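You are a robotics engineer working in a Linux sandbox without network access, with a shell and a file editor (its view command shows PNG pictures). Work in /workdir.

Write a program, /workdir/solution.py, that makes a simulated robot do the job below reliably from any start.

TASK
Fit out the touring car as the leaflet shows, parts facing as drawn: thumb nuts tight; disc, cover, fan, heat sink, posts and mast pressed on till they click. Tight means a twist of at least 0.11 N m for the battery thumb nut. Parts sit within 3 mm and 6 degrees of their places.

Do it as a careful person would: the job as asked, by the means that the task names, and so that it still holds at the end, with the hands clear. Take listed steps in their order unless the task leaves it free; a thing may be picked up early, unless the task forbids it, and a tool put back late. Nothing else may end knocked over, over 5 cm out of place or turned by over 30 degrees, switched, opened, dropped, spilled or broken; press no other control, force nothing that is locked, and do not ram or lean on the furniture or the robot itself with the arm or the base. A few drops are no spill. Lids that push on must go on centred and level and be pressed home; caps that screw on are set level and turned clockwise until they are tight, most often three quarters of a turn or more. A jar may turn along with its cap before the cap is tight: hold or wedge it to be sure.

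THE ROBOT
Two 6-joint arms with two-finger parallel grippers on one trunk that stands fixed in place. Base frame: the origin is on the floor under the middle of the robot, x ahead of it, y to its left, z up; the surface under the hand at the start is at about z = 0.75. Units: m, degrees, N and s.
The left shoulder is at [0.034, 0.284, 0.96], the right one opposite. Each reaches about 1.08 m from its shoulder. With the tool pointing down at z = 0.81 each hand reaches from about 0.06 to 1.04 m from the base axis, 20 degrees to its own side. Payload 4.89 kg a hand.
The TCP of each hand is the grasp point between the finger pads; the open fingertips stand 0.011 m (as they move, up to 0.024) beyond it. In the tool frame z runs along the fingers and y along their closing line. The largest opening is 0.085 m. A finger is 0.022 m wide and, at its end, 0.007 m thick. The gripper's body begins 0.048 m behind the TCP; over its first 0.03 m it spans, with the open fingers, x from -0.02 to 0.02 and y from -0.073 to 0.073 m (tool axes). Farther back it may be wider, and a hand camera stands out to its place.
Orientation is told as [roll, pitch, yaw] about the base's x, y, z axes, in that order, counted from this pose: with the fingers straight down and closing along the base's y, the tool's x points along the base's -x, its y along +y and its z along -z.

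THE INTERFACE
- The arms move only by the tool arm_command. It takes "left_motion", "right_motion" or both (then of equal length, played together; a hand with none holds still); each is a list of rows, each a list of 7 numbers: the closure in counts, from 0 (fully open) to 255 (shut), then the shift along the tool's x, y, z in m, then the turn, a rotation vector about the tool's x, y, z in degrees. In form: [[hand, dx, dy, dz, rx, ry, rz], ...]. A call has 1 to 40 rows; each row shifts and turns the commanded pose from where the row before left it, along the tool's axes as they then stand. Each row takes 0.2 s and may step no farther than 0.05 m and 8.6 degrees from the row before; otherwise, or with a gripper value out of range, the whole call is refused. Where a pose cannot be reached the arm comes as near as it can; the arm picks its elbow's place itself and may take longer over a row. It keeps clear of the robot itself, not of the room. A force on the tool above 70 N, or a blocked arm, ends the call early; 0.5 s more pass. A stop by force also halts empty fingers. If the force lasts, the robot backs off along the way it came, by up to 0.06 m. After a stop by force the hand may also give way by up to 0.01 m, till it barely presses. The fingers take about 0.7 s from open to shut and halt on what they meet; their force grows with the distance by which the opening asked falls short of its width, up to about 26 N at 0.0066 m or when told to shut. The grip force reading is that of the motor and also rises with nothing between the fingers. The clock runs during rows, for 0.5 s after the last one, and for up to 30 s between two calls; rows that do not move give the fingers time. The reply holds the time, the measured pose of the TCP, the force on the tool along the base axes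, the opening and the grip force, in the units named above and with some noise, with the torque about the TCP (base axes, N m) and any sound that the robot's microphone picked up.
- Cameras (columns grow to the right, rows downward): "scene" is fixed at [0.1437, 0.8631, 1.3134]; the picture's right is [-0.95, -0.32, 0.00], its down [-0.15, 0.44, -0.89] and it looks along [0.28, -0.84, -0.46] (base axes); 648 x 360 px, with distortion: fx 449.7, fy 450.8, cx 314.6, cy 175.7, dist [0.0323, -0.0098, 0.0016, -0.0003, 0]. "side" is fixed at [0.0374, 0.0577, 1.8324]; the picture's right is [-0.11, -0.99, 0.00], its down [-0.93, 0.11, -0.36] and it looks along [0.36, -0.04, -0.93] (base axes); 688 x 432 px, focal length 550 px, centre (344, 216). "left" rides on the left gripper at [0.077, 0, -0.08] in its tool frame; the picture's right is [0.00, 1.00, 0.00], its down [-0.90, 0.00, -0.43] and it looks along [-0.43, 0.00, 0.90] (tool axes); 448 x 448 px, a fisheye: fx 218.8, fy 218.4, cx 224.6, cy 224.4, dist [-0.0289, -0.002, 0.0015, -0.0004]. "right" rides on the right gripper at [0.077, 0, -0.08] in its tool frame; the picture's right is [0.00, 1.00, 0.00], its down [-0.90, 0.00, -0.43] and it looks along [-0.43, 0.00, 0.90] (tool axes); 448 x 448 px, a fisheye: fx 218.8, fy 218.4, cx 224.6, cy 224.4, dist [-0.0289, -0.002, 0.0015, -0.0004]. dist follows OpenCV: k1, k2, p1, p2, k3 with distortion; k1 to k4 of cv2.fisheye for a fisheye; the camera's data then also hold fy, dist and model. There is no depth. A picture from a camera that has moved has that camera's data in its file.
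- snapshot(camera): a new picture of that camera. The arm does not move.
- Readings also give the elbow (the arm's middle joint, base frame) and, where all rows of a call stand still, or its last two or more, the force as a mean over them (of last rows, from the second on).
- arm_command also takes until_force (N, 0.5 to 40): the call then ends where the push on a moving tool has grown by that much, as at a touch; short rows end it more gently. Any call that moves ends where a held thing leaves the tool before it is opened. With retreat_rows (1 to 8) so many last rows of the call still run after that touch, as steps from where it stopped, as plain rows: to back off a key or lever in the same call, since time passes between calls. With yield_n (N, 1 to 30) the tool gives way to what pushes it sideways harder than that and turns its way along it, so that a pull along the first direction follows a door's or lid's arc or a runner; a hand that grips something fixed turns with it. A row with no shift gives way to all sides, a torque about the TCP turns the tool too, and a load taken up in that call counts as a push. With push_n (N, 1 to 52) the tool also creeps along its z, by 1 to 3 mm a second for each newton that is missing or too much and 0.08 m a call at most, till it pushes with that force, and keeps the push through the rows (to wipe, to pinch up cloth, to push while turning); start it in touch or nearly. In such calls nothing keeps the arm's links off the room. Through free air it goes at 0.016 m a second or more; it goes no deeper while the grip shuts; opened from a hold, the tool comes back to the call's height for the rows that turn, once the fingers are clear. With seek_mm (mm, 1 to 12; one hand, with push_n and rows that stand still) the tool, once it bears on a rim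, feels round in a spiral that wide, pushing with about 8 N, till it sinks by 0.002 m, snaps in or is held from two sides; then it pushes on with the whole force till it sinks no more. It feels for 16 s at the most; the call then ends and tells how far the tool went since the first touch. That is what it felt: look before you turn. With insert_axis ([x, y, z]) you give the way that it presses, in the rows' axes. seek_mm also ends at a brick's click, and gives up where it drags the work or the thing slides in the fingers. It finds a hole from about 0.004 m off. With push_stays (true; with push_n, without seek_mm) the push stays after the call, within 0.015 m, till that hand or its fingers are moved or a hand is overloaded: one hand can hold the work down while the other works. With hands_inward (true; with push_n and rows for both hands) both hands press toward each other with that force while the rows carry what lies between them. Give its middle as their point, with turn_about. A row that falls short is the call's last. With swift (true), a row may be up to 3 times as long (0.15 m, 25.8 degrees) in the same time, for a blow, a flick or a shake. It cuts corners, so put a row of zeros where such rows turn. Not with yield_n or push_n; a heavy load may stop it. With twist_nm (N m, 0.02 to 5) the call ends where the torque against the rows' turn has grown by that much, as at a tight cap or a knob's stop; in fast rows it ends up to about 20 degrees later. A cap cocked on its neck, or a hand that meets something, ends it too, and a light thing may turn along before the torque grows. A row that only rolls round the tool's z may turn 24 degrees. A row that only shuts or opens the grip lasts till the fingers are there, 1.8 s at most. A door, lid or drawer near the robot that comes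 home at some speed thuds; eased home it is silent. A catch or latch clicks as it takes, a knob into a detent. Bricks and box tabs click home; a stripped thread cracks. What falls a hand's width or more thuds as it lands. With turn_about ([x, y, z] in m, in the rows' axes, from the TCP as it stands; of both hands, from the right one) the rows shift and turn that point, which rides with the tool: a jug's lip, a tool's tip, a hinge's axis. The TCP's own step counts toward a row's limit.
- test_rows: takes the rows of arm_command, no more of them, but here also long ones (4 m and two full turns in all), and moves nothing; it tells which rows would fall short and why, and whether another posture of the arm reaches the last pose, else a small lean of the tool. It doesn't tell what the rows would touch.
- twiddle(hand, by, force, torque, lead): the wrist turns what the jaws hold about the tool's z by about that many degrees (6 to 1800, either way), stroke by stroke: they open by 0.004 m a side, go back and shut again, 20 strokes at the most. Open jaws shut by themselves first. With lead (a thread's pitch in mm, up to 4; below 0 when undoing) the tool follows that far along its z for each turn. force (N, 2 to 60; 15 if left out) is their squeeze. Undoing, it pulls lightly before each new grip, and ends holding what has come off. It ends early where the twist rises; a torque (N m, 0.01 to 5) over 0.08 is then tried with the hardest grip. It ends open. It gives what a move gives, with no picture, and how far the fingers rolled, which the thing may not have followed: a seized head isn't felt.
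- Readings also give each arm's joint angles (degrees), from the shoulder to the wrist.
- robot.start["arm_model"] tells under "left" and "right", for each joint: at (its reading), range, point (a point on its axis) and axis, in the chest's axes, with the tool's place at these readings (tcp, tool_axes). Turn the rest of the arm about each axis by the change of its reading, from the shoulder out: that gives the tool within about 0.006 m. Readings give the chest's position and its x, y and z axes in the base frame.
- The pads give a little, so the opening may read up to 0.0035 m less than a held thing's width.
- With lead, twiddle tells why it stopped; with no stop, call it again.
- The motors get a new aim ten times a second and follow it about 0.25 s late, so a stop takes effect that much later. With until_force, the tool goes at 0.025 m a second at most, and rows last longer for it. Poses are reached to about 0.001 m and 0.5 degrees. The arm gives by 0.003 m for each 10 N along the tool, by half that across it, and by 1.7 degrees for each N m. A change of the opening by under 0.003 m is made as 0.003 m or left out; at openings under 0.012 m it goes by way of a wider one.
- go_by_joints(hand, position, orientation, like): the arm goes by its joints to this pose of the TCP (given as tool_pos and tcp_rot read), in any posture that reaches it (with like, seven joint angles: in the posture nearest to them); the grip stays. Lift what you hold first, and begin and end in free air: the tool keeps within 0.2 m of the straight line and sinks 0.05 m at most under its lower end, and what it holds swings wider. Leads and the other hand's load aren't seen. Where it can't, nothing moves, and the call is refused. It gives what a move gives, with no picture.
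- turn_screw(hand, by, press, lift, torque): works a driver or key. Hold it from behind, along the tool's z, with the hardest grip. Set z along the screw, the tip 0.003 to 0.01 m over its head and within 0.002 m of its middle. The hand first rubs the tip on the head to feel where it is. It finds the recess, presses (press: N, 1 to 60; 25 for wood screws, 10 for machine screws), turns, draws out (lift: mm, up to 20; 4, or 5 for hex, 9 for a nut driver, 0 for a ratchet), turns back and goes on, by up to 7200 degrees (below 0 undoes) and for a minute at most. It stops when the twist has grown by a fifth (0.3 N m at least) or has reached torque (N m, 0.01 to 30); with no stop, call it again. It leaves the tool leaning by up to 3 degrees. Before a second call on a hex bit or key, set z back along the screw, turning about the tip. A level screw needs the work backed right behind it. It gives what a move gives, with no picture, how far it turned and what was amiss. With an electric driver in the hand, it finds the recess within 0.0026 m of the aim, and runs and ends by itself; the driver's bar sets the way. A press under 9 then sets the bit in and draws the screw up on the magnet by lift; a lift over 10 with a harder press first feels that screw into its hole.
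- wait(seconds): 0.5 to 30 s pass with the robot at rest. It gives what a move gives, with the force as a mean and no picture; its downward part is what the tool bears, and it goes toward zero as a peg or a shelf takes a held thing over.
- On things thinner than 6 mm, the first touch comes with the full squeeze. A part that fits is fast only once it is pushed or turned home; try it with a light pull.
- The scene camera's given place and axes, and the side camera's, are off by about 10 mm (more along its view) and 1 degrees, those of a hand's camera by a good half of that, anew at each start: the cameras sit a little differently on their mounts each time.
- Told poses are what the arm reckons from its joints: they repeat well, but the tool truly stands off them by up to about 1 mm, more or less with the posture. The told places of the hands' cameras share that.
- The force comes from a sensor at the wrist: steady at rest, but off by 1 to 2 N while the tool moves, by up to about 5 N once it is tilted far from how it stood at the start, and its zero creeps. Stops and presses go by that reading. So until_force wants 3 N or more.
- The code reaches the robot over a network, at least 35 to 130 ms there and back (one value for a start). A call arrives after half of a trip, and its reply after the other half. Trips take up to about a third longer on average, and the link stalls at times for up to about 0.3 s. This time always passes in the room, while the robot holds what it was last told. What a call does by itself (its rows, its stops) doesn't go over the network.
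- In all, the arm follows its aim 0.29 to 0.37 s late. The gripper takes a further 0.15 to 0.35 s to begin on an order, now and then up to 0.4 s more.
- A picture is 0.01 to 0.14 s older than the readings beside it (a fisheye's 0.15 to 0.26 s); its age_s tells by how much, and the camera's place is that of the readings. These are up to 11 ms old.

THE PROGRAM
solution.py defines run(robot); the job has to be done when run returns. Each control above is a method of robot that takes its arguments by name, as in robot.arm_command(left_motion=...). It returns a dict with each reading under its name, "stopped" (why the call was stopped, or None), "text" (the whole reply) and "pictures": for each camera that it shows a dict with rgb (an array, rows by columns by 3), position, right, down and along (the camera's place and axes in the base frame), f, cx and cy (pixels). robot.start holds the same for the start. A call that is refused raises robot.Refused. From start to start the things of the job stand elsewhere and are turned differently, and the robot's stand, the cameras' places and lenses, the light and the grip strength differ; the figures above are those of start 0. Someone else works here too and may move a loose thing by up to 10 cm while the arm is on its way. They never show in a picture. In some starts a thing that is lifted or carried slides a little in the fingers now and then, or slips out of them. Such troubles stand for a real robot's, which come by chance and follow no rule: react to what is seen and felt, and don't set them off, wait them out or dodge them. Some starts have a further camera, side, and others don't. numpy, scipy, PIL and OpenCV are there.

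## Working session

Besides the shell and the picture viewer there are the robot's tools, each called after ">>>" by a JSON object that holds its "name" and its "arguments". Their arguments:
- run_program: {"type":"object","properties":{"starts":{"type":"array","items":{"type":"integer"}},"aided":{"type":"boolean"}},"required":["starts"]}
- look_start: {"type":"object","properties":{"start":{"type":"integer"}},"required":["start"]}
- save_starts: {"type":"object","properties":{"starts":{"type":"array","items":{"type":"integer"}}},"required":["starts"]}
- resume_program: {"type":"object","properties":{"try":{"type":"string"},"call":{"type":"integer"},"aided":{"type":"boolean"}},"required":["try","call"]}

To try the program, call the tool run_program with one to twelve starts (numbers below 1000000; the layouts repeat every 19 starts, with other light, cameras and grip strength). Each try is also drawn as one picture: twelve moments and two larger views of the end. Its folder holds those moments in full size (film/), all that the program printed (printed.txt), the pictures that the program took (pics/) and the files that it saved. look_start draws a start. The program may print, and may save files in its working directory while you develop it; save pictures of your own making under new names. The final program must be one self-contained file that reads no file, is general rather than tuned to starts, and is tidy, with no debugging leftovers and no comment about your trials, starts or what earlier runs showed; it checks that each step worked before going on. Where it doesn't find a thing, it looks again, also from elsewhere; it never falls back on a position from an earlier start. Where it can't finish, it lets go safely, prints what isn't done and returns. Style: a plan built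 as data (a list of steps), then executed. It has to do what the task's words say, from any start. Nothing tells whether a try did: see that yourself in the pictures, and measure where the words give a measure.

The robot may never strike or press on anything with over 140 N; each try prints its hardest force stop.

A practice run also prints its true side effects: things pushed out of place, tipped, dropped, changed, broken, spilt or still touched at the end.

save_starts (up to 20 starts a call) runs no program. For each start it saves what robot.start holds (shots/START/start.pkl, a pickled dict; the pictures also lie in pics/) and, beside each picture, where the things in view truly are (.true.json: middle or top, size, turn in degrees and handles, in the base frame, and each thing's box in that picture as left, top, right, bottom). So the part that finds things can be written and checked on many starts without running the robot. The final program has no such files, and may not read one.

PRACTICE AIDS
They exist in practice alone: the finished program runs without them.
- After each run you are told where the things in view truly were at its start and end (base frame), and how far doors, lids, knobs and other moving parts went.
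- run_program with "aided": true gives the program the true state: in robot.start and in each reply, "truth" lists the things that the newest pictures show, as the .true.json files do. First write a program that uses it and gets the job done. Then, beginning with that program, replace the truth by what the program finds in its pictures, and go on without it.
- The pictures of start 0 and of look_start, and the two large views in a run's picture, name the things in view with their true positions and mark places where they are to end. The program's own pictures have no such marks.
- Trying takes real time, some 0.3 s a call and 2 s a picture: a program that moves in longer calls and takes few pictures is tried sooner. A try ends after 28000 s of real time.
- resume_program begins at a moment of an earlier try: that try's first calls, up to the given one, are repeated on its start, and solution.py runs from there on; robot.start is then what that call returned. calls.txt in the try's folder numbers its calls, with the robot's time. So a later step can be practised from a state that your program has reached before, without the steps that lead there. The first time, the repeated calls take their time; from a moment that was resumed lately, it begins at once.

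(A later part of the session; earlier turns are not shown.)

>>> {"name": "run_program", "arguments": {"starts": [44,46,47,48,51,52,53,42,62,73,75,55], "aided": true}}

```text
start 44: the program ran to its end; ended at 1849 s after 989 calls; force stops 0; side effects: none; picture: runs/022_start44/film.png
truly, at the start (base frame, m): car servo middle [0.557, 0.372, 0.786], turned -61.0 degrees; car receiver middle [0.373, 0.171, 0.758], turned -175.0 degrees; car speed controller middle [0.712, 0.27, 0.771], turned -54.0 degrees; car motor middle [0.354, -0.012, 0.768], turned -7.0 degrees; race battery middle [0.551, -0.364, 0.772], turned -101.0 degrees; battery strap middle [0.66, -0.129, 0.772], turned -157.0 degrees; foam bumper middle [0.425, 0.225, 0.775], turned 0.0 degrees; bumper plate middle [0.422, 0.086, 0.772], turned -45.0 degrees; lap transponder middle [0.488, -0.36, 0.756], turned 151.0 degrees; servo disc middle [0.738, 0.417, 0.754], turned -20.0 degrees; receiver cover middle [0.729, 0.354, 0.756], turned -159.0 degrees; cooling fan middle [0.525, 0.42, 0.771], turned -90.0 degrees; motor heat sink middle [0.715, -0.213, 0.766], turned 171.0 degrees; battery thumb nut middle [0.505, -0.107, 0.771], turned -164.0 degrees; battery thumb nut middle [0.632, -0.313, 0.771], turned 96.0 degrees; body shell post middle [0.455, 0.347, 0.773], turned 121.0 degrees
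truly, at the end (base frame, m): car servo middle [0.557, 0.147, 0.815], turned -90.0 degrees; car receiver middle [0.557, 0.096, 0.803], turned -90.0 degrees; car speed controller middle [0.557, 0.049, 0.805], turned -90.0 degrees; car motor middle [0.566, 0.002, 0.813], turned -90.0 degrees; race battery middle [0.626, 0.074, 0.807], turned -90.0 degrees; battery strap middle [0.626, 0.074, 0.826], turned -90.0 degrees; foam bumper middle [0.593, 0.266, 0.804], turned -90.0 degrees; bumper plate middle [0.592, 0.259, 0.819], turned 90.0 degrees; lap transponder middle [0.628, 0.159, 0.801], turned -90.0 degrees; servo disc middle [0.557, 0.157, 0.836], turned -70.0 degrees; receiver cover middle [0.557, 0.095, 0.809], turned -90.0 degrees; cooling fan middle [0.557, 0.049, 0.819], turned 180.0 degrees; motor heat sink middle [0.561, 0.001, 0.83], turned -90.0 degrees; battery thumb nut middle [0.626, 0.135, 0.829], turned 152.0 degrees; battery thumb nut middle [0.626, 0.015, 0.829], turned 90.0 degrees; body shell post middle [0.622, 0.259, 0.839], turned 46.0 degrees

start 46: the program ran to its end; ended at 1941 s after 1004 calls; force stops 0; side effects: none; picture: runs/022_start46/film.png
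truly, at the start (base frame, m): car servo middle [0.759, 0.195, 0.77], turned 103.0 degrees; car receiver middle [0.667, 0.262, 0.774], turned -10.0 degrees; car speed controller middle [0.451, -0.066, 0.776], turned -162.0 degrees; car motor middle [0.676, -0.28, 0.784], turned 108.0 degrees; race battery middle [0.476, -0.518, 0.762], turned 161.0 degrees; battery strap middle [0.556, -0.296, 0.772], turned 116.0 degrees; foam bumper middle [0.476, 0.055, 0.775], turned -96.0 degrees; bumper plate middle [0.367, 0.072, 0.756], turned -6.0 degrees; lap transponder middle [0.477, -0.376, 0.772], turned 148.0 degrees; servo disc middle [0.714, 0.19, 0.754], turned 34.0 degrees; receiver cover middle [0.721, 0.059, 0.764], turned -58.0 degrees; cooling fan middle [0.372, 0.233, 0.755], turned 19.0 degrees; motor heat sink middle [0.398, -0.256, 0.774], turned 94.0 degrees; battery thumb nut middle [0.483, -0.224, 0.771], turned -65.0 degrees; battery thumb nut middle [0.726, -0.459, 0.755], turned -90.0 degrees; body shell post middle [0.451, 0.177, 0.773], turned -85.0 degrees
truly, at the end (base frame, m): car servo middle [0.557, -0.004, 0.815], turned -90.0 degrees; car receiver middle [0.557, -0.054, 0.803], turned -90.0 degrees; car speed controller middle [0.557, -0.101, 0.805], turned -90.0 degrees; car motor middle [0.566, -0.148, 0.813], turned -90.0 degrees; race battery middle [0.626, -0.075, 0.807], turned -90.0 degrees; battery strap middle [0.626, -0.075, 0.826], turned 90.0 degrees; foam bumper middle [0.593, 0.117, 0.804], turned -90.0 degrees; bumper plate middle [0.593, 0.108, 0.819], turned -90.0 degrees; lap transponder middle [0.629, 0.01, 0.801], turned -90.0 degrees; servo disc middle [0.557, 0.007, 0.835], turned 8.0 degrees; receiver cover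 middle [0.557, -0.054, 0.809], turned -90.0 degrees; cooling fan middle [0.557, -0.101, 0.819], turned -90.0 degrees; motor heat sink middle [0.561, -0.148, 0.83], turned 90.0 degrees; battery thumb nut middle [0.626, -0.015, 0.829], turned -62.0 degrees; battery thumb nut middle [0.626, -0.135, 0.829], turned -76.0 degrees; body shell post middle [0.621, -0.225, 0.865], turned -112.0 degrees

start 47: the program ran to its end; ended at 1923 s after 1003 calls; force stops 0; side effects: none; picture: runs/022_start47/film.png
truly, at the start (base frame, m): car servo middle [0.695, 0.319, 0.77], turned 43.0 degrees; car receiver middle [0.692, 0.136, 0.758], turned -65.0 degrees; car speed controller middle [0.68, 0.223, 0.766], turned -105.0 degrees; car motor middle [0.467, -0.227, 0.784], turned -180.0 degrees; race battery middle [0.354, -0.297, 0.778], turned 125.0 degrees; battery strap middle [0.38, -0.143, 0.772], turned -111.0 degrees; foam bumper middle [0.323, 0.228, 0.768], turned -178.0 degrees; bumper plate middle [0.399, -0.007, 0.772], turned -154.0 degrees; lap transponder middle [0.297, -0.151, 0.756], turned 75.0 degrees; servo disc middle [0.317, 0.323, 0.754], turned 162.0 degrees; receiver cover middle [0.483, 0.365, 0.772], turned -116.0 degrees; cooling fan middle [0.434, 0.171, 0.771], turned 1.0 degrees; motor heat sink middle [0.676, -0.337, 0.758], turned 47.0 degrees; battery thumb nut middle [0.467, -0.18, 0.771], turned 103.0 degrees; battery thumb nut middle [0.68, -0.12, 0.755], turned 90.0 degrees; body shell post middle [0.42, 0.29, 0.789], turned -90.0 degrees
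truly, at the end (base frame, m): car servo middle [0.507, 0.096, 0.815], turned -90.0 degrees; car receiver middle [0.507, 0.046, 0.803], turned -90.0 degrees; car speed controller middle [0.507, 0.0, 0.805], turned -90.0 degrees; car motor middle [0.516, -0.049, 0.813], turned -90.0 degrees; race battery middle [0.576, 0.025, 0.807], turned -90.0 degrees; battery strap middle [0.576, 0.025, 0.826], turned -90.0 degrees; foam bumper middle [0.543, 0.217, 0.804], turned -90.0 degrees; bumper plate middle [0.543, 0.208, 0.819], turned -90.0 degrees; lap transponder middle [0.579, 0.109, 0.801], turned 90.0 degrees; servo disc middle [0.507, 0.106, 0.836], turned 152.0 degrees; receiver cover middle [0.507, 0.045, 0.809], turned -90.0 degrees; cooling fan middle [0.507, 0.0, 0.819], turned 90.0 degrees; motor heat sink middle [0.511, -0.049, 0.83], turned -90.0 degrees; battery thumb nut middle [0.576, -0.036, 0.829], turned 113.0 degrees; battery thumb nut middle [0.576, 0.084, 0.829], turned 76.0 degrees; body shell post middle [0.513, 0.208, 0.839], turned -116.0 degrees

start 48: the program ran to its end; ended at 2282 s after 1230 calls; force stops 0; side effects: none; picture: runs/022_start48/film.png
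truly, at the start (base frame, m): car servo middle [0.841, 0.097, 0.77], turned -178.0 degrees; car receiver middle [0.785, -0.163, 0.774], turned 2.0 degrees; car speed controller middle [0.828, -0.016, 0.76], turned -64.0 degrees; car motor middle [0.569, -0.562, 0.768], turned -172.0 degrees; race battery middle [0.733, -0.463, 0.778], turned 103.0 degrees; battery strap middle [0.666, -0.302, 0.772], turned -3.0 degrees; foam bumper middle [0.492, -0.023, 0.775], turned 0.0 degrees; bumper plate middle [0.573, -0.108, 0.772], turned 83.0 degrees; lap transponder middle [0.456, -0.426, 0.756], turned -39.0 degrees; servo disc middle [0.657, 0.085, 0.77], turned 42.0 degrees; receiver cover middle [0.75, 0.179, 0.772], turned -22.0 degrees; cooling fan middle [0.473, 0.114, 0.762], turned -168.0 degrees; motor heat sink middle [0.466, -0.314, 0.758], turned 21.0 degrees; battery thumb nut middle [0.598, -0.355, 0.771], turned 125.0 degrees; battery thumb nut middle [0.512, -0.429, 0.771], turned -21.0 degrees; body shell post middle [0.577, 0.107, 0.773], turned -2.0 degrees
truly, at the end (base frame, m): car servo middle [0.657, -0.053, 0.815], turned -90.0 degrees; car receiver middle [0.657, -0.104, 0.803], turned 90.0 degrees; car speed controller middle [0.657, -0.15, 0.805], turned 90.0 degrees; car motor middle [0.666, -0.198, 0.813], turned -90.0 degrees; race battery middle [0.726, -0.125, 0.807], turned -90.0 degrees; battery strap middle [0.726, -0.125, 0.826], turned 90.0 degrees; foam bumper middle [0.692, 0.067, 0.804], turned -89.0 degrees; bumper plate middle [0.692, 0.059, 0.819], turned 90.0 degrees; lap transponder middle [0.729, -0.04, 0.801], turned 90.0 degrees; servo disc middle [0.657, -0.043, 0.836], turned 38.0 degrees; receiver cover middle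 [0.657, -0.104, 0.809], turned -90.0 degrees; cooling fan middle [0.657, -0.15, 0.819], turned -180.0 degrees; motor heat sink middle [0.661, -0.198, 0.83], turned 89.0 degrees; battery thumb nut middle [0.726, -0.065, 0.829], turned 134.0 degrees; battery thumb nut middle [0.726, -0.185, 0.829], turned 10.0 degrees; body shell post middle [0.722, 0.059, 0.839], turned 31.0 degrees
solution.py:2233: UserWarning: Gimbal lock detected. Setting third angle to zero since it is not possible to uniquely determine all angles.
  self.move()

start 51: the program ran to its end; ended at 1809 s after 973 calls; force stops 0; side effects: none; picture: runs/022_start51/film.png
truly, at the start (base frame, m): car servo middle [0.463, 0.331, 0.77], turned 41.0 degrees; car receiver middle [0.818, 0.216, 0.758], turned -85.0 degrees; car speed controller middle [0.744, 0.333, 0.776], turned -20.0 degrees; car motor middle [0.655, -0.269, 0.784], turned 173.0 degrees; race battery middle [0.818, -0.331, 0.774], turned -69.0 degrees; battery strap middle [0.509, -0.104, 0.772], turned -122.0 degrees; foam bumper middle [0.54, 0.201, 0.775], turned -65.0 degrees; bumper plate middle [0.547, 0.024, 0.772], turned 116.0 degrees; lap transponder middle [0.79, -0.187, 0.772], turned 38.0 degrees; servo disc middle [0.68, 0.418, 0.77], turned -29.0 degrees; receiver cover middle [0.829, 0.319, 0.756], turned -113.0 degrees; cooling fan middle [0.627, 0.305, 0.771], turned -77.0 degrees; motor heat sink middle [0.67, -0.365, 0.758], turned -120.0 degrees; battery thumb nut middle [0.588, -0.125, 0.771], turned -93.0 degrees; battery thumb nut middle [0.534, -0.359, 0.755], turned -150.0 degrees; body shell post middle [0.568, 0.307, 0.773], turned 26.0 degrees
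truly, at the end (base frame, m): car servo middle [0.657, 0.146, 0.815], turned -90.0 degrees; car receiver middle [0.657, 0.096, 0.803], turned -91.0 degrees; car speed controller middle [0.657, 0.049, 0.805], turned -90.0 degrees; car motor middle [0.666, 0.002, 0.813], turned -90.0 degrees; race battery middle [0.725, 0.075, 0.807], turned -90.0 degrees; battery strap middle [0.726, 0.075, 0.826], turned -90.0 degrees; foam bumper middle [0.693, 0.267, 0.804], turned -90.0 degrees; bumper plate middle [0.692, 0.259, 0.819], turned 90.0 degrees; lap transponder middle [0.729, 0.16, 0.801], turned 90.0 degrees; servo disc middle [0.657, 0.156, 0.836], turned -36.0 degrees; receiver cover middle [0.657, 0.096, 0.809], turned -91.0 degrees; cooling fan middle [0.657, 0.049, 0.819], turned -90.0 degrees; motor heat sink middle [0.661, 0.002, 0.83], turned -89.0 degrees; battery thumb nut middle [0.726, 0.135, 0.829], turned -44.0 degrees; battery thumb nut middle [0.726, 0.015, 0.829], turned -78.0 degrees; body shell post middle [0.662, 0.259, 0.839], turned 127.0 degrees

start 52: the program ran to its end; ended at 2283 s after 1258 calls; force stops 0; side effects: none; picture: runs/022_start52/film.png
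truly, at the start (base frame, m): car servo middle [0.549, 0.301, 0.786], turned -156.0 degrees; car receiver middle [0.622, 0.01, 0.774], turned -90.0 degrees; car speed controller middle [0.316, 0.317, 0.76], turned -145.0 degrees; car motor middle [0.717, -0.335, 0.768], turned 119.0 degrees; race battery middle [0.347, -0.401, 0.778], turned 132.0 degrees; battery strap middle [0.351, -0.215, 0.772], turned -139.0 degrees; foam bumper middle [0.329, 0.084, 0.769], turned 5.0 degrees; bumper plate middle [0.346, -0.042, 0.772], turned 139.0 degrees; lap transponder middle [0.528, -0.44, 0.756], turned 111.0 degrees; servo disc middle [0.674, 0.054, 0.754], turned 84.0 degrees; receiver cover middle [0.444, 0.159, 0.772], turned -35.0 degrees; cooling fan middle [0.681, 0.294, 0.755], turned 172.0 degrees; motor heat sink middle [0.468, -0.471, 0.758], turned -54.0 degrees; battery thumb nut middle [0.45, -0.231, 0.771], turned 54.0 degrees; battery thumb nut middle [0.579, -0.452, 0.755], turned -46.0 degrees; body shell post middle [0.42, 0.24, 0.789], turned -90.0 degrees
truly, at the end (base frame, m): car servo middle [0.507, 0.047, 0.815], turned -90.0 degrees; car receiver middle [0.507, -0.004, 0.803], turned -90.0 degrees; car speed controller middle [0.507, -0.05, 0.805], turned 90.0 degrees; car motor middle [0.516, -0.098, 0.813], turned -90.0 degrees; race battery middle [0.576, -0.025, 0.807], turned -90.0 degrees; battery strap middle [0.576, -0.025, 0.826], turned -90.0 degrees; foam bumper middle [0.543, 0.167, 0.804], turned -90.0 degrees; bumper plate middle [0.543, 0.159, 0.819], turned 90.0 degrees; lap transponder middle [0.579, 0.06, 0.801], turned 89.0 degrees; servo disc middle [0.507, 0.057, 0.836], turned 22.0 degrees; receiver cover middle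 [0.507, -0.004, 0.809], turned -90.0 degrees; cooling fan middle [0.507, -0.05, 0.819], turned 90.0 degrees; motor heat sink middle [0.511, -0.098, 0.83], turned 90.0 degrees; battery thumb nut middle [0.576, 0.035, 0.829], turned 19.0 degrees; battery thumb nut middle [0.576, -0.085, 0.829], turned -62.0 degrees; body shell post middle [0.515, -0.175, 0.865], turned -84.0 degrees

start 53: the program ran to its end; ended at 1827 s after 991 calls; force stops 0; side effects: none; picture: runs/022_start53/film.png
truly, at the start (base frame, m): car servo middle [0.788, 0.093, 0.77], turned 18.0 degrees; car receiver middle [0.73, 0.191, 0.774], turned 120.0 degrees; car speed controller middle [0.543, -0.05, 0.776], turned 109.0 degrees; car motor middle [0.846, -0.302, 0.768], turned 169.0 degrees; race battery middle [0.444, -0.377, 0.778], turned 180.0 degrees; battery strap middle [0.443, -0.184, 0.772], turned 57.0 degrees; foam bumper middle [0.434, 0.109, 0.774], turned -61.0 degrees; bumper plate middle [0.647, 0.21, 0.772], turned -167.0 degrees; lap transponder middle [0.657, -0.211, 0.772], turned -89.0 degrees; servo disc middle [0.727, 0.288, 0.77], turned 121.0 degrees; receiver cover middle [0.645, 0.32, 0.772], turned -90.0 degrees; cooling fan middle [0.784, 0.291, 0.755], turned 168.0 degrees; motor heat sink middle [0.613, -0.306, 0.774], turned -166.0 degrees; battery thumb nut middle [0.577, -0.223, 0.771], turned 92.0 degrees; battery thumb nut middle [0.746, -0.172, 0.771], turned 29.0 degrees; body shell post middle [0.529, 0.212, 0.773], turned 116.0 degrees
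truly, at the end (base frame, m): car servo middle [0.607, 0.047, 0.815], turned -90.0 degrees; car receiver middle [0.607, -0.005, 0.803], turned 90.0 degrees; car speed controller middle [0.607, -0.051, 0.805], turned 90.0 degrees; car motor middle [0.616, -0.098, 0.813], turned -90.0 degrees; race battery middle [0.675, -0.025, 0.807], turned -90.0 degrees; battery strap middle [0.676, -0.026, 0.826], turned 90.0 degrees; foam bumper middle [0.642, 0.166, 0.804], turned -90.0 degrees; bumper plate middle [0.642, 0.159, 0.819], turned -90.0 degrees; lap transponder middle [0.679, 0.06, 0.801], turned -90.0 degrees; servo disc middle [0.607, 0.057, 0.836], turned 138.0 degrees; receiver cover middle [0.607, -0.004, 0.809], turned -90.0 degrees; cooling fan middle [0.607, -0.051, 0.819], turned -180.0 degrees; motor heat sink middle [0.611, -0.098, 0.83], turned -89.0 degrees; battery thumb nut middle [0.676, -0.085, 0.829], turned 56.0 degrees; battery thumb nut middle [0.676, 0.035, 0.829], turned 3.0 degrees; body shell post middle [0.612, 0.159, 0.839], turned 91.0 degrees

start 42: the program ran to its end; ended at 1909 s after 1030 calls; force stops 0; side effects: none; picture: runs/022_start42/film.png
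truly, at the start (base frame, m): car servo middle [0.794, 0.317, 0.786], turned 91.0 degrees; car receiver middle [0.663, 0.277, 0.774], turned 87.0 degrees; car speed controller middle [0.491, 0.143, 0.776], turned -79.0 degrees; car motor middle [0.495, -0.272, 0.784], turned 115.0 degrees; race battery middle [0.483, -0.182, 0.777], turned -5.0 degrees; battery strap middle [0.65, -0.417, 0.772], turned 0.0 degrees; foam bumper middle [0.466, 0.024, 0.759], turned -2.0 degrees; bumper plate middle [0.557, -0.048, 0.772], turned -57.0 degrees; lap transponder middle [0.798, -0.455, 0.756], turned -169.0 degrees; servo disc middle [0.794, 0.179, 0.77], turned -66.0 degrees; receiver cover middle [0.755, 0.242, 0.772], turned 6.0 degrees; cooling fan middle [0.597, 0.054, 0.771], turned -70.0 degrees; motor heat sink middle [0.526, -0.41, 0.774], turned 66.0 degrees; battery thumb nut middle [0.587, -0.171, 0.771], turned -134.0 degrees; battery thumb nut middle [0.71, -0.351, 0.771], turned -16.0 degrees; body shell post middle [0.579, 0.289, 0.773], turned 12.0 degrees
truly, at the end (base frame, m): car servo middle [0.657, 0.047, 0.815], turned -90.0 degrees; car receiver middle [0.657, -0.004, 0.803], turned 90.0 degrees; car speed controller middle [0.657, -0.05, 0.805], turned -90.0 degrees; car motor middle [0.666, -0.097, 0.813], turned -90.0 degrees; race battery middle [0.726, -0.025, 0.807], turned -90.0 degrees; battery strap middle [0.726, -0.024, 0.826], turned 90.0 degrees; foam bumper middle [0.692, 0.167, 0.804], turned -89.0 degrees; bumper plate middle [0.692, 0.159, 0.819], turned -89.0 degrees; lap transponder middle [0.729, 0.06, 0.801], turned -90.0 degrees; servo disc middle [0.656, 0.057, 0.836], turned -94.0 degrees; receiver cover middle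 [0.657, -0.004, 0.809], turned -90.0 degrees; cooling fan middle [0.657, -0.05, 0.819], turned -180.0 degrees; motor heat sink middle [0.661, -0.098, 0.83], turned 90.0 degrees; battery thumb nut middle [0.726, 0.036, 0.829], turned -133.0 degrees; battery thumb nut middle [0.726, -0.084, 0.829], turned -20.0 degrees; body shell post middle [0.722, -0.174, 0.865], turned 44.0 degrees

start 62: the program ran to its end; ended at 1988 s after 1078 calls; force stops 0; side effects: none; picture: runs/022_start62/film.png
truly, at the start (base frame, m): car servo middle [0.448, 0.279, 0.76], turned -128.0 degrees; car receiver middle [0.626, 0.186, 0.774], turned -26.0 degrees; car speed controller middle [0.591, -0.028, 0.776], turned 148.0 degrees; car motor middle [0.833, -0.315, 0.774], turned -89.0 degrees; race battery middle [0.678, -0.413, 0.778], turned 4.0 degrees; battery strap middle [0.503, -0.182, 0.772], turned -4.0 degrees; foam bumper middle [0.498, 0.125, 0.775], turned -23.0 degrees; bumper plate middle [0.467, 0.014, 0.766], turned -65.0 degrees; lap transponder middle [0.469, -0.311, 0.756], turned 116.0 degrees; servo disc middle [0.839, 0.244, 0.754], turned 44.0 degrees; receiver cover middle [0.744, 0.277, 0.772], turned -172.0 degrees; cooling fan middle [0.633, 0.272, 0.771], turned 21.0 degrees; motor heat sink middle [0.793, -0.235, 0.774], turned -84.0 degrees; battery thumb nut middle [0.635, -0.29, 0.771], turned -135.0 degrees; battery thumb nut middle [0.481, -0.379, 0.755], turned 98.0 degrees; body shell post middle [0.57, 0.24, 0.789], turned -90.0 degrees
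truly, at the end (base frame, m): car servo middle [0.656, 0.047, 0.815], turned -90.0 degrees; car receiver middle [0.657, -0.004, 0.803], turned -90.0 degrees; car speed controller middle [0.657, -0.05, 0.805], turned 90.0 degrees; car motor middle [0.666, -0.098, 0.813], turned -90.0 degrees; race battery middle [0.726, -0.025, 0.807], turned -90.0 degrees; battery strap middle [0.725, -0.025, 0.826], turned 90.0 degrees; foam bumper middle [0.692, 0.166, 0.804], turned -90.0 degrees; bumper plate middle [0.692, 0.159, 0.819], turned -90.0 degrees; lap transponder middle [0.729, 0.06, 0.801], turned 90.0 degrees; servo disc middle [0.656, 0.057, 0.836], turned 42.0 degrees; receiver cover middle [0.657, -0.004, 0.809], turned -90.0 degrees; cooling fan middle [0.657, -0.05, 0.819], turned 0.0 degrees; motor heat sink middle [0.661, -0.098, 0.83], turned -90.0 degrees; battery thumb nut middle [0.726, 0.035, 0.829], turned -171.0 degrees; battery thumb nut middle [0.726, -0.085, 0.829], turned 109.0 degrees; body shell post middle [0.662, 0.159, 0.839], turned -112.0 degrees

start 73: the program ran to its end; ended at 2043 s after 1116 calls; force stops 0; side effects: none; picture: runs/022_start73/film.png
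truly, at the start (base frame, m): car servo middle [0.737, 0.4, 0.786], turned -139.0 degrees; car receiver middle [0.769, 0.292, 0.758], turned -160.0 degrees; car speed controller middle [0.407, 0.079, 0.766], turned -107.0 degrees; car motor middle [0.805, -0.224, 0.768], turned -1.0 degrees; race battery middle [0.6, -0.373, 0.771], turned 113.0 degrees; battery strap middle [0.486, -0.071, 0.772], turned 56.0 degrees; foam bumper middle [0.513, 0.21, 0.775], turned -56.0 degrees; bumper plate middle [0.763, -0.043, 0.756], turned 179.0 degrees; lap transponder middle [0.662, -0.129, 0.772], turned 14.0 degrees; servo disc middle [0.796, 0.355, 0.754], turned -7.0 degrees; receiver cover middle [0.722, 0.238, 0.772], turned 177.0 degrees; cooling fan middle [0.73, 0.125, 0.771], turned 170.0 degrees; motor heat sink middle [0.468, -0.24, 0.774], turned 89.0 degrees; battery thumb nut middle [0.582, -0.09, 0.771], turned 1.0 degrees; battery thumb nut middle [0.716, -0.362, 0.755], turned -31.0 degrees; body shell post middle [0.522, 0.359, 0.774], turned 66.0 degrees
truly, at the end (base frame, m): car servo middle [0.607, 0.147, 0.815], turned -90.0 degrees; car receiver middle [0.607, 0.096, 0.803], turned -90.0 degrees; car speed controller middle [0.607, 0.049, 0.805], turned 90.0 degrees; car motor middle [0.616, 0.002, 0.813], turned -90.0 degrees; race battery middle [0.676, 0.074, 0.807], turned -90.0 degrees; battery strap middle [0.675, 0.074, 0.826], turned 90.0 degrees; foam bumper middle [0.643, 0.266, 0.804], turned -90.0 degrees; bumper plate middle [0.643, 0.259, 0.819], turned 90.0 degrees; lap transponder middle [0.679, 0.16, 0.801], turned 90.0 degrees; servo disc middle [0.607, 0.157, 0.836], turned 7.0 degrees; receiver cover middle [0.607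, 0.096, 0.809], turned -90.0 degrees; cooling fan middle [0.607, 0.049, 0.819], turned -90.0 degrees; motor heat sink middle [0.611, 0.002, 0.83], turned 90.0 degrees; battery thumb nut middle [0.676, 0.135, 0.829], turned -39.0 degrees; battery thumb nut middle [0.676, 0.015, 0.829], turned -50.0 degrees; body shell post middle [0.673, 0.259, 0.839], turned 7.0 degrees

start 75: the program ran to its end; ended at 2067 s after 1113 calls; force stops 0; side effects: none; picture: runs/022_start75/film.png
truly, at the start (base frame, m): car servo middle [0.734, 0.004, 0.76], turned 65.0 degrees; car receiver middle [0.59, 0.286, 0.774], turned -94.0 degrees; car speed controller middle [0.44, 0.103, 0.776], turned 159.0 degrees; car motor middle [0.588, -0.17, 0.784], turned 147.0 degrees; race battery middle [0.395, -0.168, 0.778], turned 169.0 degrees; battery strap middle [0.397, -0.052, 0.772], turned -107.0 degrees; foam bumper middle [0.364, 0.226, 0.759], turned -6.0 degrees; bumper plate middle [0.367, 0.096, 0.756], turned -160.0 degrees; lap transponder middle [0.685, -0.354, 0.756], turned -38.0 degrees; servo disc middle [0.705, 0.414, 0.76], turned 92.0 degrees; receiver cover middle [0.457, 0.263, 0.772], turned -68.0 degrees; cooling fan middle [0.43, 0.188, 0.771], turned -170.0 degrees; motor heat sink middle [0.614, -0.258, 0.774], turned 24.0 degrees; battery thumb nut middle [0.474, -0.146, 0.771], turned -46.0 degrees; battery thumb nut middle [0.713, -0.171, 0.755], turned 7.0 degrees; body shell post middle [0.47, 0.34, 0.789], turned -90.0 degrees
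truly, at the end (base frame, m): car servo middle [0.557, 0.147, 0.815], turned -89.0 degrees; car receiver middle [0.557, 0.096, 0.803], turned -90.0 degrees; car speed controller middle [0.557, 0.051, 0.805], turned 90.0 degrees; car motor middle [0.567, 0.002, 0.813], turned -89.0 degrees; race battery middle [0.627, 0.076, 0.807], turned -90.0 degrees; battery strap middle [0.627, 0.076, 0.826], turned -90.0 degrees; foam bumper middle [0.592, 0.268, 0.804], turned -89.0 degrees; bumper plate middle [0.592, 0.26, 0.819], turned 91.0 degrees; lap transponder middle [0.629, 0.161, 0.801], turned -89.0 degrees; servo disc middle [0.557, 0.157, 0.836], turned -94.0 degrees; receiver cover middle [0.557, 0.097, 0.809], turned -90.0 degrees; cooling fan middle [0.557, 0.051, 0.819], turned -180.0 degrees; motor heat sink middle [0.561, 0.003, 0.83], turned 90.0 degrees; battery thumb nut middle [0.626, 0.136, 0.829], turned -103.0 degrees; battery thumb nut middle [0.626, 0.016, 0.829], turned -4.0 degrees; body shell post middle [0.562, 0.26, 0.839], turned -90.0 degrees

start 55: the program ran to its end; ended at 3154 s after 1504 calls; force stops 0; side effects: none; picture: runs/022_start55/film.png
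truly, at the start (base frame, m): car servo middle [0.828, 0.407, 0.76], turned -2.0 degrees; car receiver middle [0.825, 0.248, 0.758], turned -61.0 degrees; car speed controller middle [0.461, 0.169, 0.76], turned 143.0 degrees; car motor middle [0.694, -0.372, 0.768], turned 78.0 degrees; race battery middle [0.596, -0.372, 0.771], turned 98.0 degrees; battery strap middle [0.66, -0.211, 0.772], turned 105.0 degrees; foam bumper middle [0.534, 0.252, 0.775], turned 178.0 degrees; bumper plate middle [0.53, 0.024, 0.772], turned 171.0 degrees; lap transponder middle [0.532, -0.094, 0.772], turned 7.0 degrees; servo disc middle [0.495, 0.387, 0.77], turned -66.0 degrees; receiver cover middle [0.766, 0.255, 0.772], turned 1.0 degrees; cooling fan middle [0.603, 0.115, 0.771], turned -53.0 degrees; motor heat sink middle [0.518, -0.268, 0.774], turned 44.0 degrees; battery thumb nut middle [0.599, -0.114, 0.771], turned 51.0 degrees; battery thumb nut middle [0.484, -0.167, 0.757], turned -91.0 degrees; body shell post middle [0.614, 0.385, 0.773], turned -12.0 degrees
truly, at the end (base frame, m): car servo middle [0.657, 0.147, 0.815], turned -90.0 degrees; car receiver middle [0.657, 0.096, 0.803], turned -90.0 degrees; car speed controller middle [0.657, 0.05, 0.805], turned 90.0 degrees; car motor middle [0.666, 0.002, 0.813], turned -91.0 degrees; race battery middle [0.726, 0.075, 0.807], turned -90.0 degrees; battery strap middle [0.726, 0.075, 0.826], turned 90.0 degrees; foam bumper middle [0.692, 0.267, 0.804], turned -90.0 degrees; bumper plate middle [0.692, 0.259, 0.819], turned 90.0 degrees; lap transponder middle [0.729, 0.16, 0.801], turned -90.0 degrees; servo disc middle [0.657, 0.157, 0.836], turned -110.0 degrees; receiver cover middle [0.657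, 0.096, 0.809], turned 90.0 degrees; cooling fan middle [0.657, 0.05, 0.819], turned 0.0 degrees; motor heat sink middle [0.661, 0.002, 0.83], turned 89.0 degrees; battery thumb nut middle [0.726, 0.135, 0.829], turned 25.0 degrees; battery thumb nut middle [0.726, 0.015, 0.829], turned -132.0 degrees; body shell post middle [0.663, 0.259, 0.839], turned 129.0 degrees
```

```bash
cd /workdir; for s in 44 46 47 48 51 52 53 42 62 73 75 55; do echo "== $s $(grep RESULT runs/022_start$s/log.txt | cut -c1-80)"; grep -E "TROUBLE|GAVE|short|thud|pop|left the tool|slid" runs/022_start$s/log.txt | cut -c1-150 | sed 's/  */ /g'; done; ls runs/022_start44/film; cat runs/022_start44/printed.txt | head
```

```text
== 44 989 1849 RESULT all parts are fitted
968 1815 short [-20.3 -1.7 -30. -0.2 -0.2 0. ] [ 42.9 79. 1.2 46.5 121.1 142.8] t: 1815.4
968 1815 TROUBLE the left arm did not arrive: it fell short 
== 46 1004 1940 RESULT all parts are fitted
== 47 1003 1923 RESULT all parts are fitted
== 48 1230 2282 RESULT all parts are fitted
183 296 TROUBLE it did not go in 
576 923 > z=135.6 F=[-1. -0. -0.] w=0.0 the held thing left the tool 
576 923 short [-281.6 -272. 73.8 1.2 -1.2 -41.4] [ 15.3 32.5 84.1 117.5 89.5 96.5] t: 923.4
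576 923 TROUBLE the right arm did not arrive: stopped in row 6 (right hand): the held thing left the tool; the commanded pose is now the measured on
622 982 TROUBLE the fingers did not close on it 
648 1026 TROUBLE the fingers did not close on it 
1130 2092 short [ -6.2 0.4 -14.8 0.2 -0.3 -0.1] [ 15. 77.1 1.1 47.6 81.9 -166.9] t: 2092.2
1130 2092 TROUBLE the left arm did not arrive: it fell short 
== 51 973 1809 RESULT all parts are fitted
== 52 1258 2283 RESULT all parts are fitted
502 779 > until_force=5.0 z=45.0 F=[-1. 1. 1.] w=0.0 the held thing left the tool 
502 779 TROUBLE it slipped out of the fingers 
680 1056 > z=141.5 F=[ 0. 0. -0.] w=0.0 the held thing left the tool thud
680 1056 short [-369.1 -145. 48.1 0.8 1.4 16. ] [ -6.9 7.4 118.6 124.9 89. -112.8] t: 1056.1
680 1056 TROUBLE the right arm did not arrive: stopped in row 9 (right hand): the held thing left the tool; the commanded pose is now the measured o
1058 1950 > push_n=2 z=68.9 F=[-3. 0. 4.] w=12.7 pop
1104 2014 > z=158.2 F=[-1. 1. -0.] w=0.0 the held thing left the tool thud
1104 2014 short [-261.7 -64.2 -19.5 0.2 -0.1 -18.1] [ 25.2 9.1 113.9 123.4 90.2 -37.9] t: 2013.8
1104 2014 TROUBLE the left arm did not arrive: stopped in row 10 (left hand): the held thing left the tool; the commanded pose is now the measured o
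1149 2088 TROUBLE the fingers did not close on it 
1175 2146 TROUBLE the fingers did not close on it 
== 53 991 1827 RESULT all parts are fitted
== 42 1030 1909 RESULT all parts are fitted
384 566 TROUBLE the fingers did not close on it 
461 693 > until_force=5.0 z=33.7 F=[ 0. -0. 0.] w=0.0 the held thing left the tool 
461 693 TROUBLE it slipped out of the fingers 
== 62 1078 1988 RESULT all parts are fitted
234 336 test: d fall short: row 10 (row 10: the arm would meet the robot's body; short by 0.101 m and 0.0 degrees;
236 336 test: uld fall short: row 8 (row 8: the arm would meet the robot's body; short by 0.111 m and 0.0 degrees;
384 556 TROUBLE the fingers did not close on it 
960 1766 > z=67.7 F=[2. 2. 1.] w=20.0 pop
== 73 1116 2043 RESULT all parts are fitted
462 696 TROUBLE the left hand has no room to grip it 
475 723 TROUBLE the right hand has no room to grip it 
== 75 1113 2067 RESULT all parts are fitted
242 358 TROUBLE the fingers met something on their way to it 
478 721 TROUBLE it did not come free 
1087 2011 short [-20.1 -0.9 -47.2 -0.1 -0.1 -0. ] [ 41.5 78.3 4.6 46.8 120.1 145.3] t: 2010.6
1087 2011 TROUBLE the left arm did not arrive: it fell short 
1089 2014 short [-21.6 0.1 -21.1 0. 0. 0. ] [ 41.5 78.6 1.1 43.8 120.2 145.2] t: 2013.7
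1089 2014 TROUBLE the left arm did not arrive: it fell short 
== 55 1504 3154 RESULT all parts are fitted
143 247 TROUBLE it did not go in 
168 278 > until_force=6.5 z=54.4 F=[ 0. 0. -0.] w=38.7 the held thing left the tool 
168 278 TROUBLE it slipped out of the fingers 
260 471 TROUBLE it did not go in 
354 609 > z=140.6 F=[ 0. 1. -0.] w=0.0 the held thing left the tool 
354 609 short [-226.8 -98.1 40. -0.5 0.2 0.2] [ -3.3 33.5 81.5 114.5 89.6 -93.1] t: 609.3
354 609 TROUBLE the left arm did not arrive: stopped in row 4 (left hand): the held thing left the tool; the commanded pose is now the measured one 
494 858 TROUBLE it did not go in 
782 1380 TROUBLE it did not go in 
863 1534 TROUBLE it did not go in 
00_0s.png
01_46s.png
02_84s.png
03_171s.png
04_282s.png
05_393s.png
06_614s.png
07_806s.png
08_999s.png
09_1244s.png
10_1520s.png
11_1849s.png
```

View /workdir/runs/022_start55/film.png

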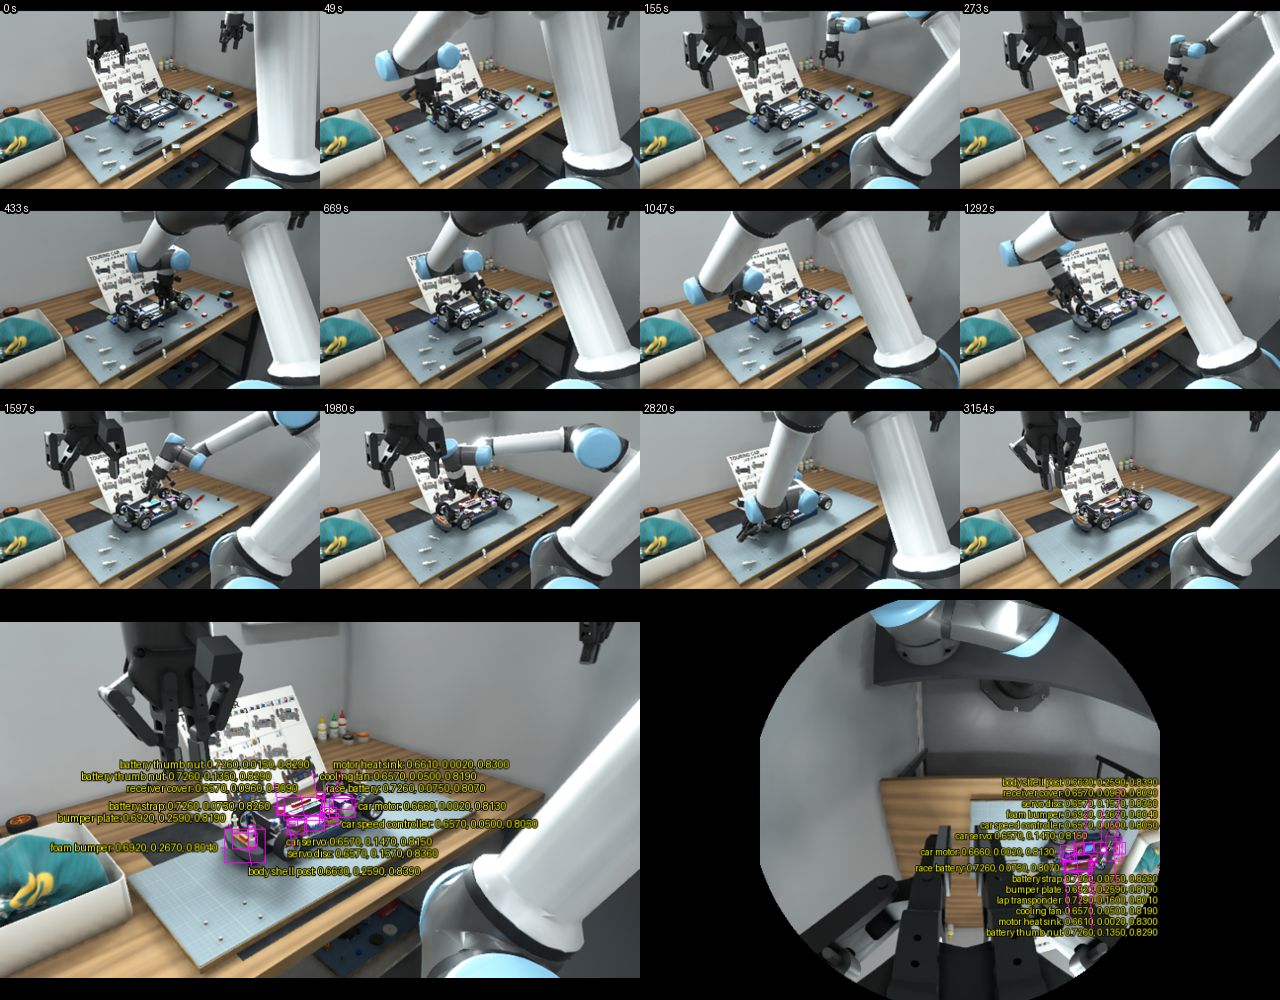

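```bash
cd /workdir; python3 dev/lg.py 022_52 1030 1200 | cut -c1-520; echo; echo; python3 dev/lg.py 022_62 920 1010 | cut -c1-520; echo; python3 dev/lg.py 022_62 360 420 | cut -c1-400;  echo; python3 dev/lg.py 022_42 360 500 | cut -c1-400
```

```text
 1038 seen 0.63 o1.9 [255.5 -97.9 6.8] [-88 -42 44] | misfit 98.6 -66.2 88.8 | grip left SEAT c7.5 29/60 w13+4/7 | took 0.9 w12.7/13.0 -0.2 | TF=[-3 1 3] | at [-0.7 0.3 7.7] | > push=25 seek=3 z=67.0 F=[-2 0 6] w=12.7 SANK snap | > push=2 z=68.9 F=[-3 0 4] w=12.7 pop | at [0.8 0.1 1.5] | near 0.58 394 free 0.58 397 
 1071 seen 0.58 o1.7 [184 -29.4 74.2] [0 0 60] | misfit 0.6 1.2 0.3 | TF=[-1 1 1] | > push=34 z=119.3 F=[-5 3 34] w=0.0 snap | > push=2 z=119.7 F=[0 0 3] w=0.0 | pressed [0.1 0 -1.5] 
#1079 t1982 post 
 1089 seen 0.44 o1.2 [265 123.1 22] [-1 0 -13] | misfit 425.7 -76.7 0.8 | grip left SEAT c0.7 1/0 w7+10/10 | took 0.5 w6.8/7.0 0.2 | > z=158.2 F=[-1 1 0] w=0.0 the held thing left the tool thud | short [-261.7 -64.2 -19.5 0.2 -0.1 -18.1] [25.2 9.1 113.9 123.4 90.2 -37.9] t: 2013.8 left_tool_pos: [0.4536, 0.0879, 0.9249] left_tcp_rot: [0.4, -0.2, -63.1] left_contact_force: [-1.4, 1.2, -0.2] left_torque: [-0.19, -0.2, -0.01] left_width: 0.0 left_finger_force: 32.8 left_ | TROUBLE the left: stopped in row 10 (left han
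 1115 seen 0.00 o0.0 [127.6 82.8 20.4] [148 -50 46] 
 1136 seen 0.69 o2.1 [304.5 129.8 6.8] [89 29 30] | misfit 465.8 -91.9 89.5 | grip left SPOT c34.2 45/0 w46+7/10 to [310 14 7.4] [-90 -45 -120] | took 0.7 w36.9/46.0 0.5 | TROUBLE the fingers did not close on it 
 1162 seen 0.54 o2.0 [308.5 127.3 6.5] [89 5 37] | misfit 469.1 -92.2 89.2 | grip left SPOT c33.8 1/0 w46+10/10 to [310 14 7.3] [-90 0 -120] | took 0.9 w14.3/46.0 6.0 | TROUBLE the fingers did not close on it 
 1200 seen 0.48 o0.6 [164.4 100.5 22.5] [0 0 5] | misfit 322.7 -76.2 0.2


| took 0.9 w12.7/13.0 0.0 | down: left 1.0 
 940 seen 0.63 o2.4 [299 -67.5 6.7] [-90 25 60] | misfit 121.0 -66.3 90.1 | grip left SEAT c8.3 30/60 w13+4/7 | took 0.6 w12.7/13.0 -0.1 | TF=[1 2 1] | at [-0.3 -0.5 8.1] | > push=25 seek=3 z=67.8 F=[1 1 4] w=12.7 SANK snap | at [0.6 -0.2 0.1] | > z=67.7 F=[2 2 1] w=20.0 pop | near 0.61 466 free 0.61 483 
 971 seen 0.61 o1.7 [183.9 -30 74.4] [0 0 62] | misfit 0.1 1.4 0.4 | TF=[0 -1 1] | > push=34 z=119.3 F=[-4 0 33] w=0.0 snap | > push=2 z=119.9 F=[0 0 3] w=0.0 | pressed [-0.2 -0.1 -1.5] 
#979 t1796 post 
 989 seen 0.74 o2.5 [45.5 116.2 6.9] [-88 -17 11] | misfit 214.4 -91.8 88.5 | grip left SPOT c7.4 44/45 w13+4/7 to [20 164 25.6] [0 0 90] | took 0.8 w12.7/13.0 -0.5 | down: left 0.8


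#361 t527 cover 
 371 seen 0.72 o2.9 [301.8 -51.3 6.4] [1 0 -82] | misfit 294.1 -36.3 82.4 | grip left SEAT c0.3 1/0 w29+10/10 | took 0.5 w0.0/29.0 0.0 | TROUBLE the fingers did not close on it 
 395 seen 0.67 o2.9 [353.7 -55.4 6.6] [0 1 -83] | misfit 345.0 -36.1 82.8 | grip left SEAT c3.5 29/30 w29+10/10 | took 0.6 w28.9/29.0 -0.2 | TF=[0 -1 1] | at [0 -0.1 1.8] | > push=28 z=65.3 F=[-6 4 27] w=29.1 snap | > push=2 z=65.3 F=[-2 1 1] w=29.1 
#417 t605 disc


#360 t530 disc 
 370 seen 0.65 o2.3 [204.2 -101.5 4.8] [1 0 8] | misfit 184.1 -64.9 1.0 | grip left SEAT c2.0 1/0 w20+10/7 | took 0.5 w0.0/20.0 -0.1 | TROUBLE the fingers did not close on it 
 395 seen 0.00 o-1.5 [189.8 -102.3 3.6] [-91 -1 -3] 
 416 seen 0.60 o2.1 [267.9 -55.3 5] [-1 1 0] | misfit 207.2 -64.7 0.9 | grip left SEAT c2.0 1/0 w20+10/7 | took 0.4 w19.6/20.0 -0.1 | TF=[0 0 0] | at [0 0.1 2.9] | > push=25 seek=3 z=90.6 F=[1 0 1] w=19.6 SANK snap | at [0 0.4 0] 
#437 t640 foam bumper 
 447 seen 0.68 o2.0 [50.2 227 -6.4] [0 0 88] | misfit 267.4 -44.4 87.6 | grip left SPOT c8.0 0/0 w36+4/10 to [300 4 9.4] [0 0 30] | took 0.9 w22.9/36.0 4.8 | > uf=5.0 z=33.7 F=[0 0 0] w=0.0 the held thing left the tool | TROUBLE it slipped out of the fingers 
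 472 seen 0.73 o2.5 [51.3 237.2 -6.3] [0 0 85] | misfit 275.5 -44.3 84.8 | grip left SEAT c2.3 0/0 w36+10/10 | took 0.6 w24.8/36.0 2.7 | TF=[0 0 1] | at [0.1 0.4 31.6] | > push=10 seek=3 z=65.3 F=[1 0 1] w=35.9 SANK | at [0.9 0.8 -0.3]
```

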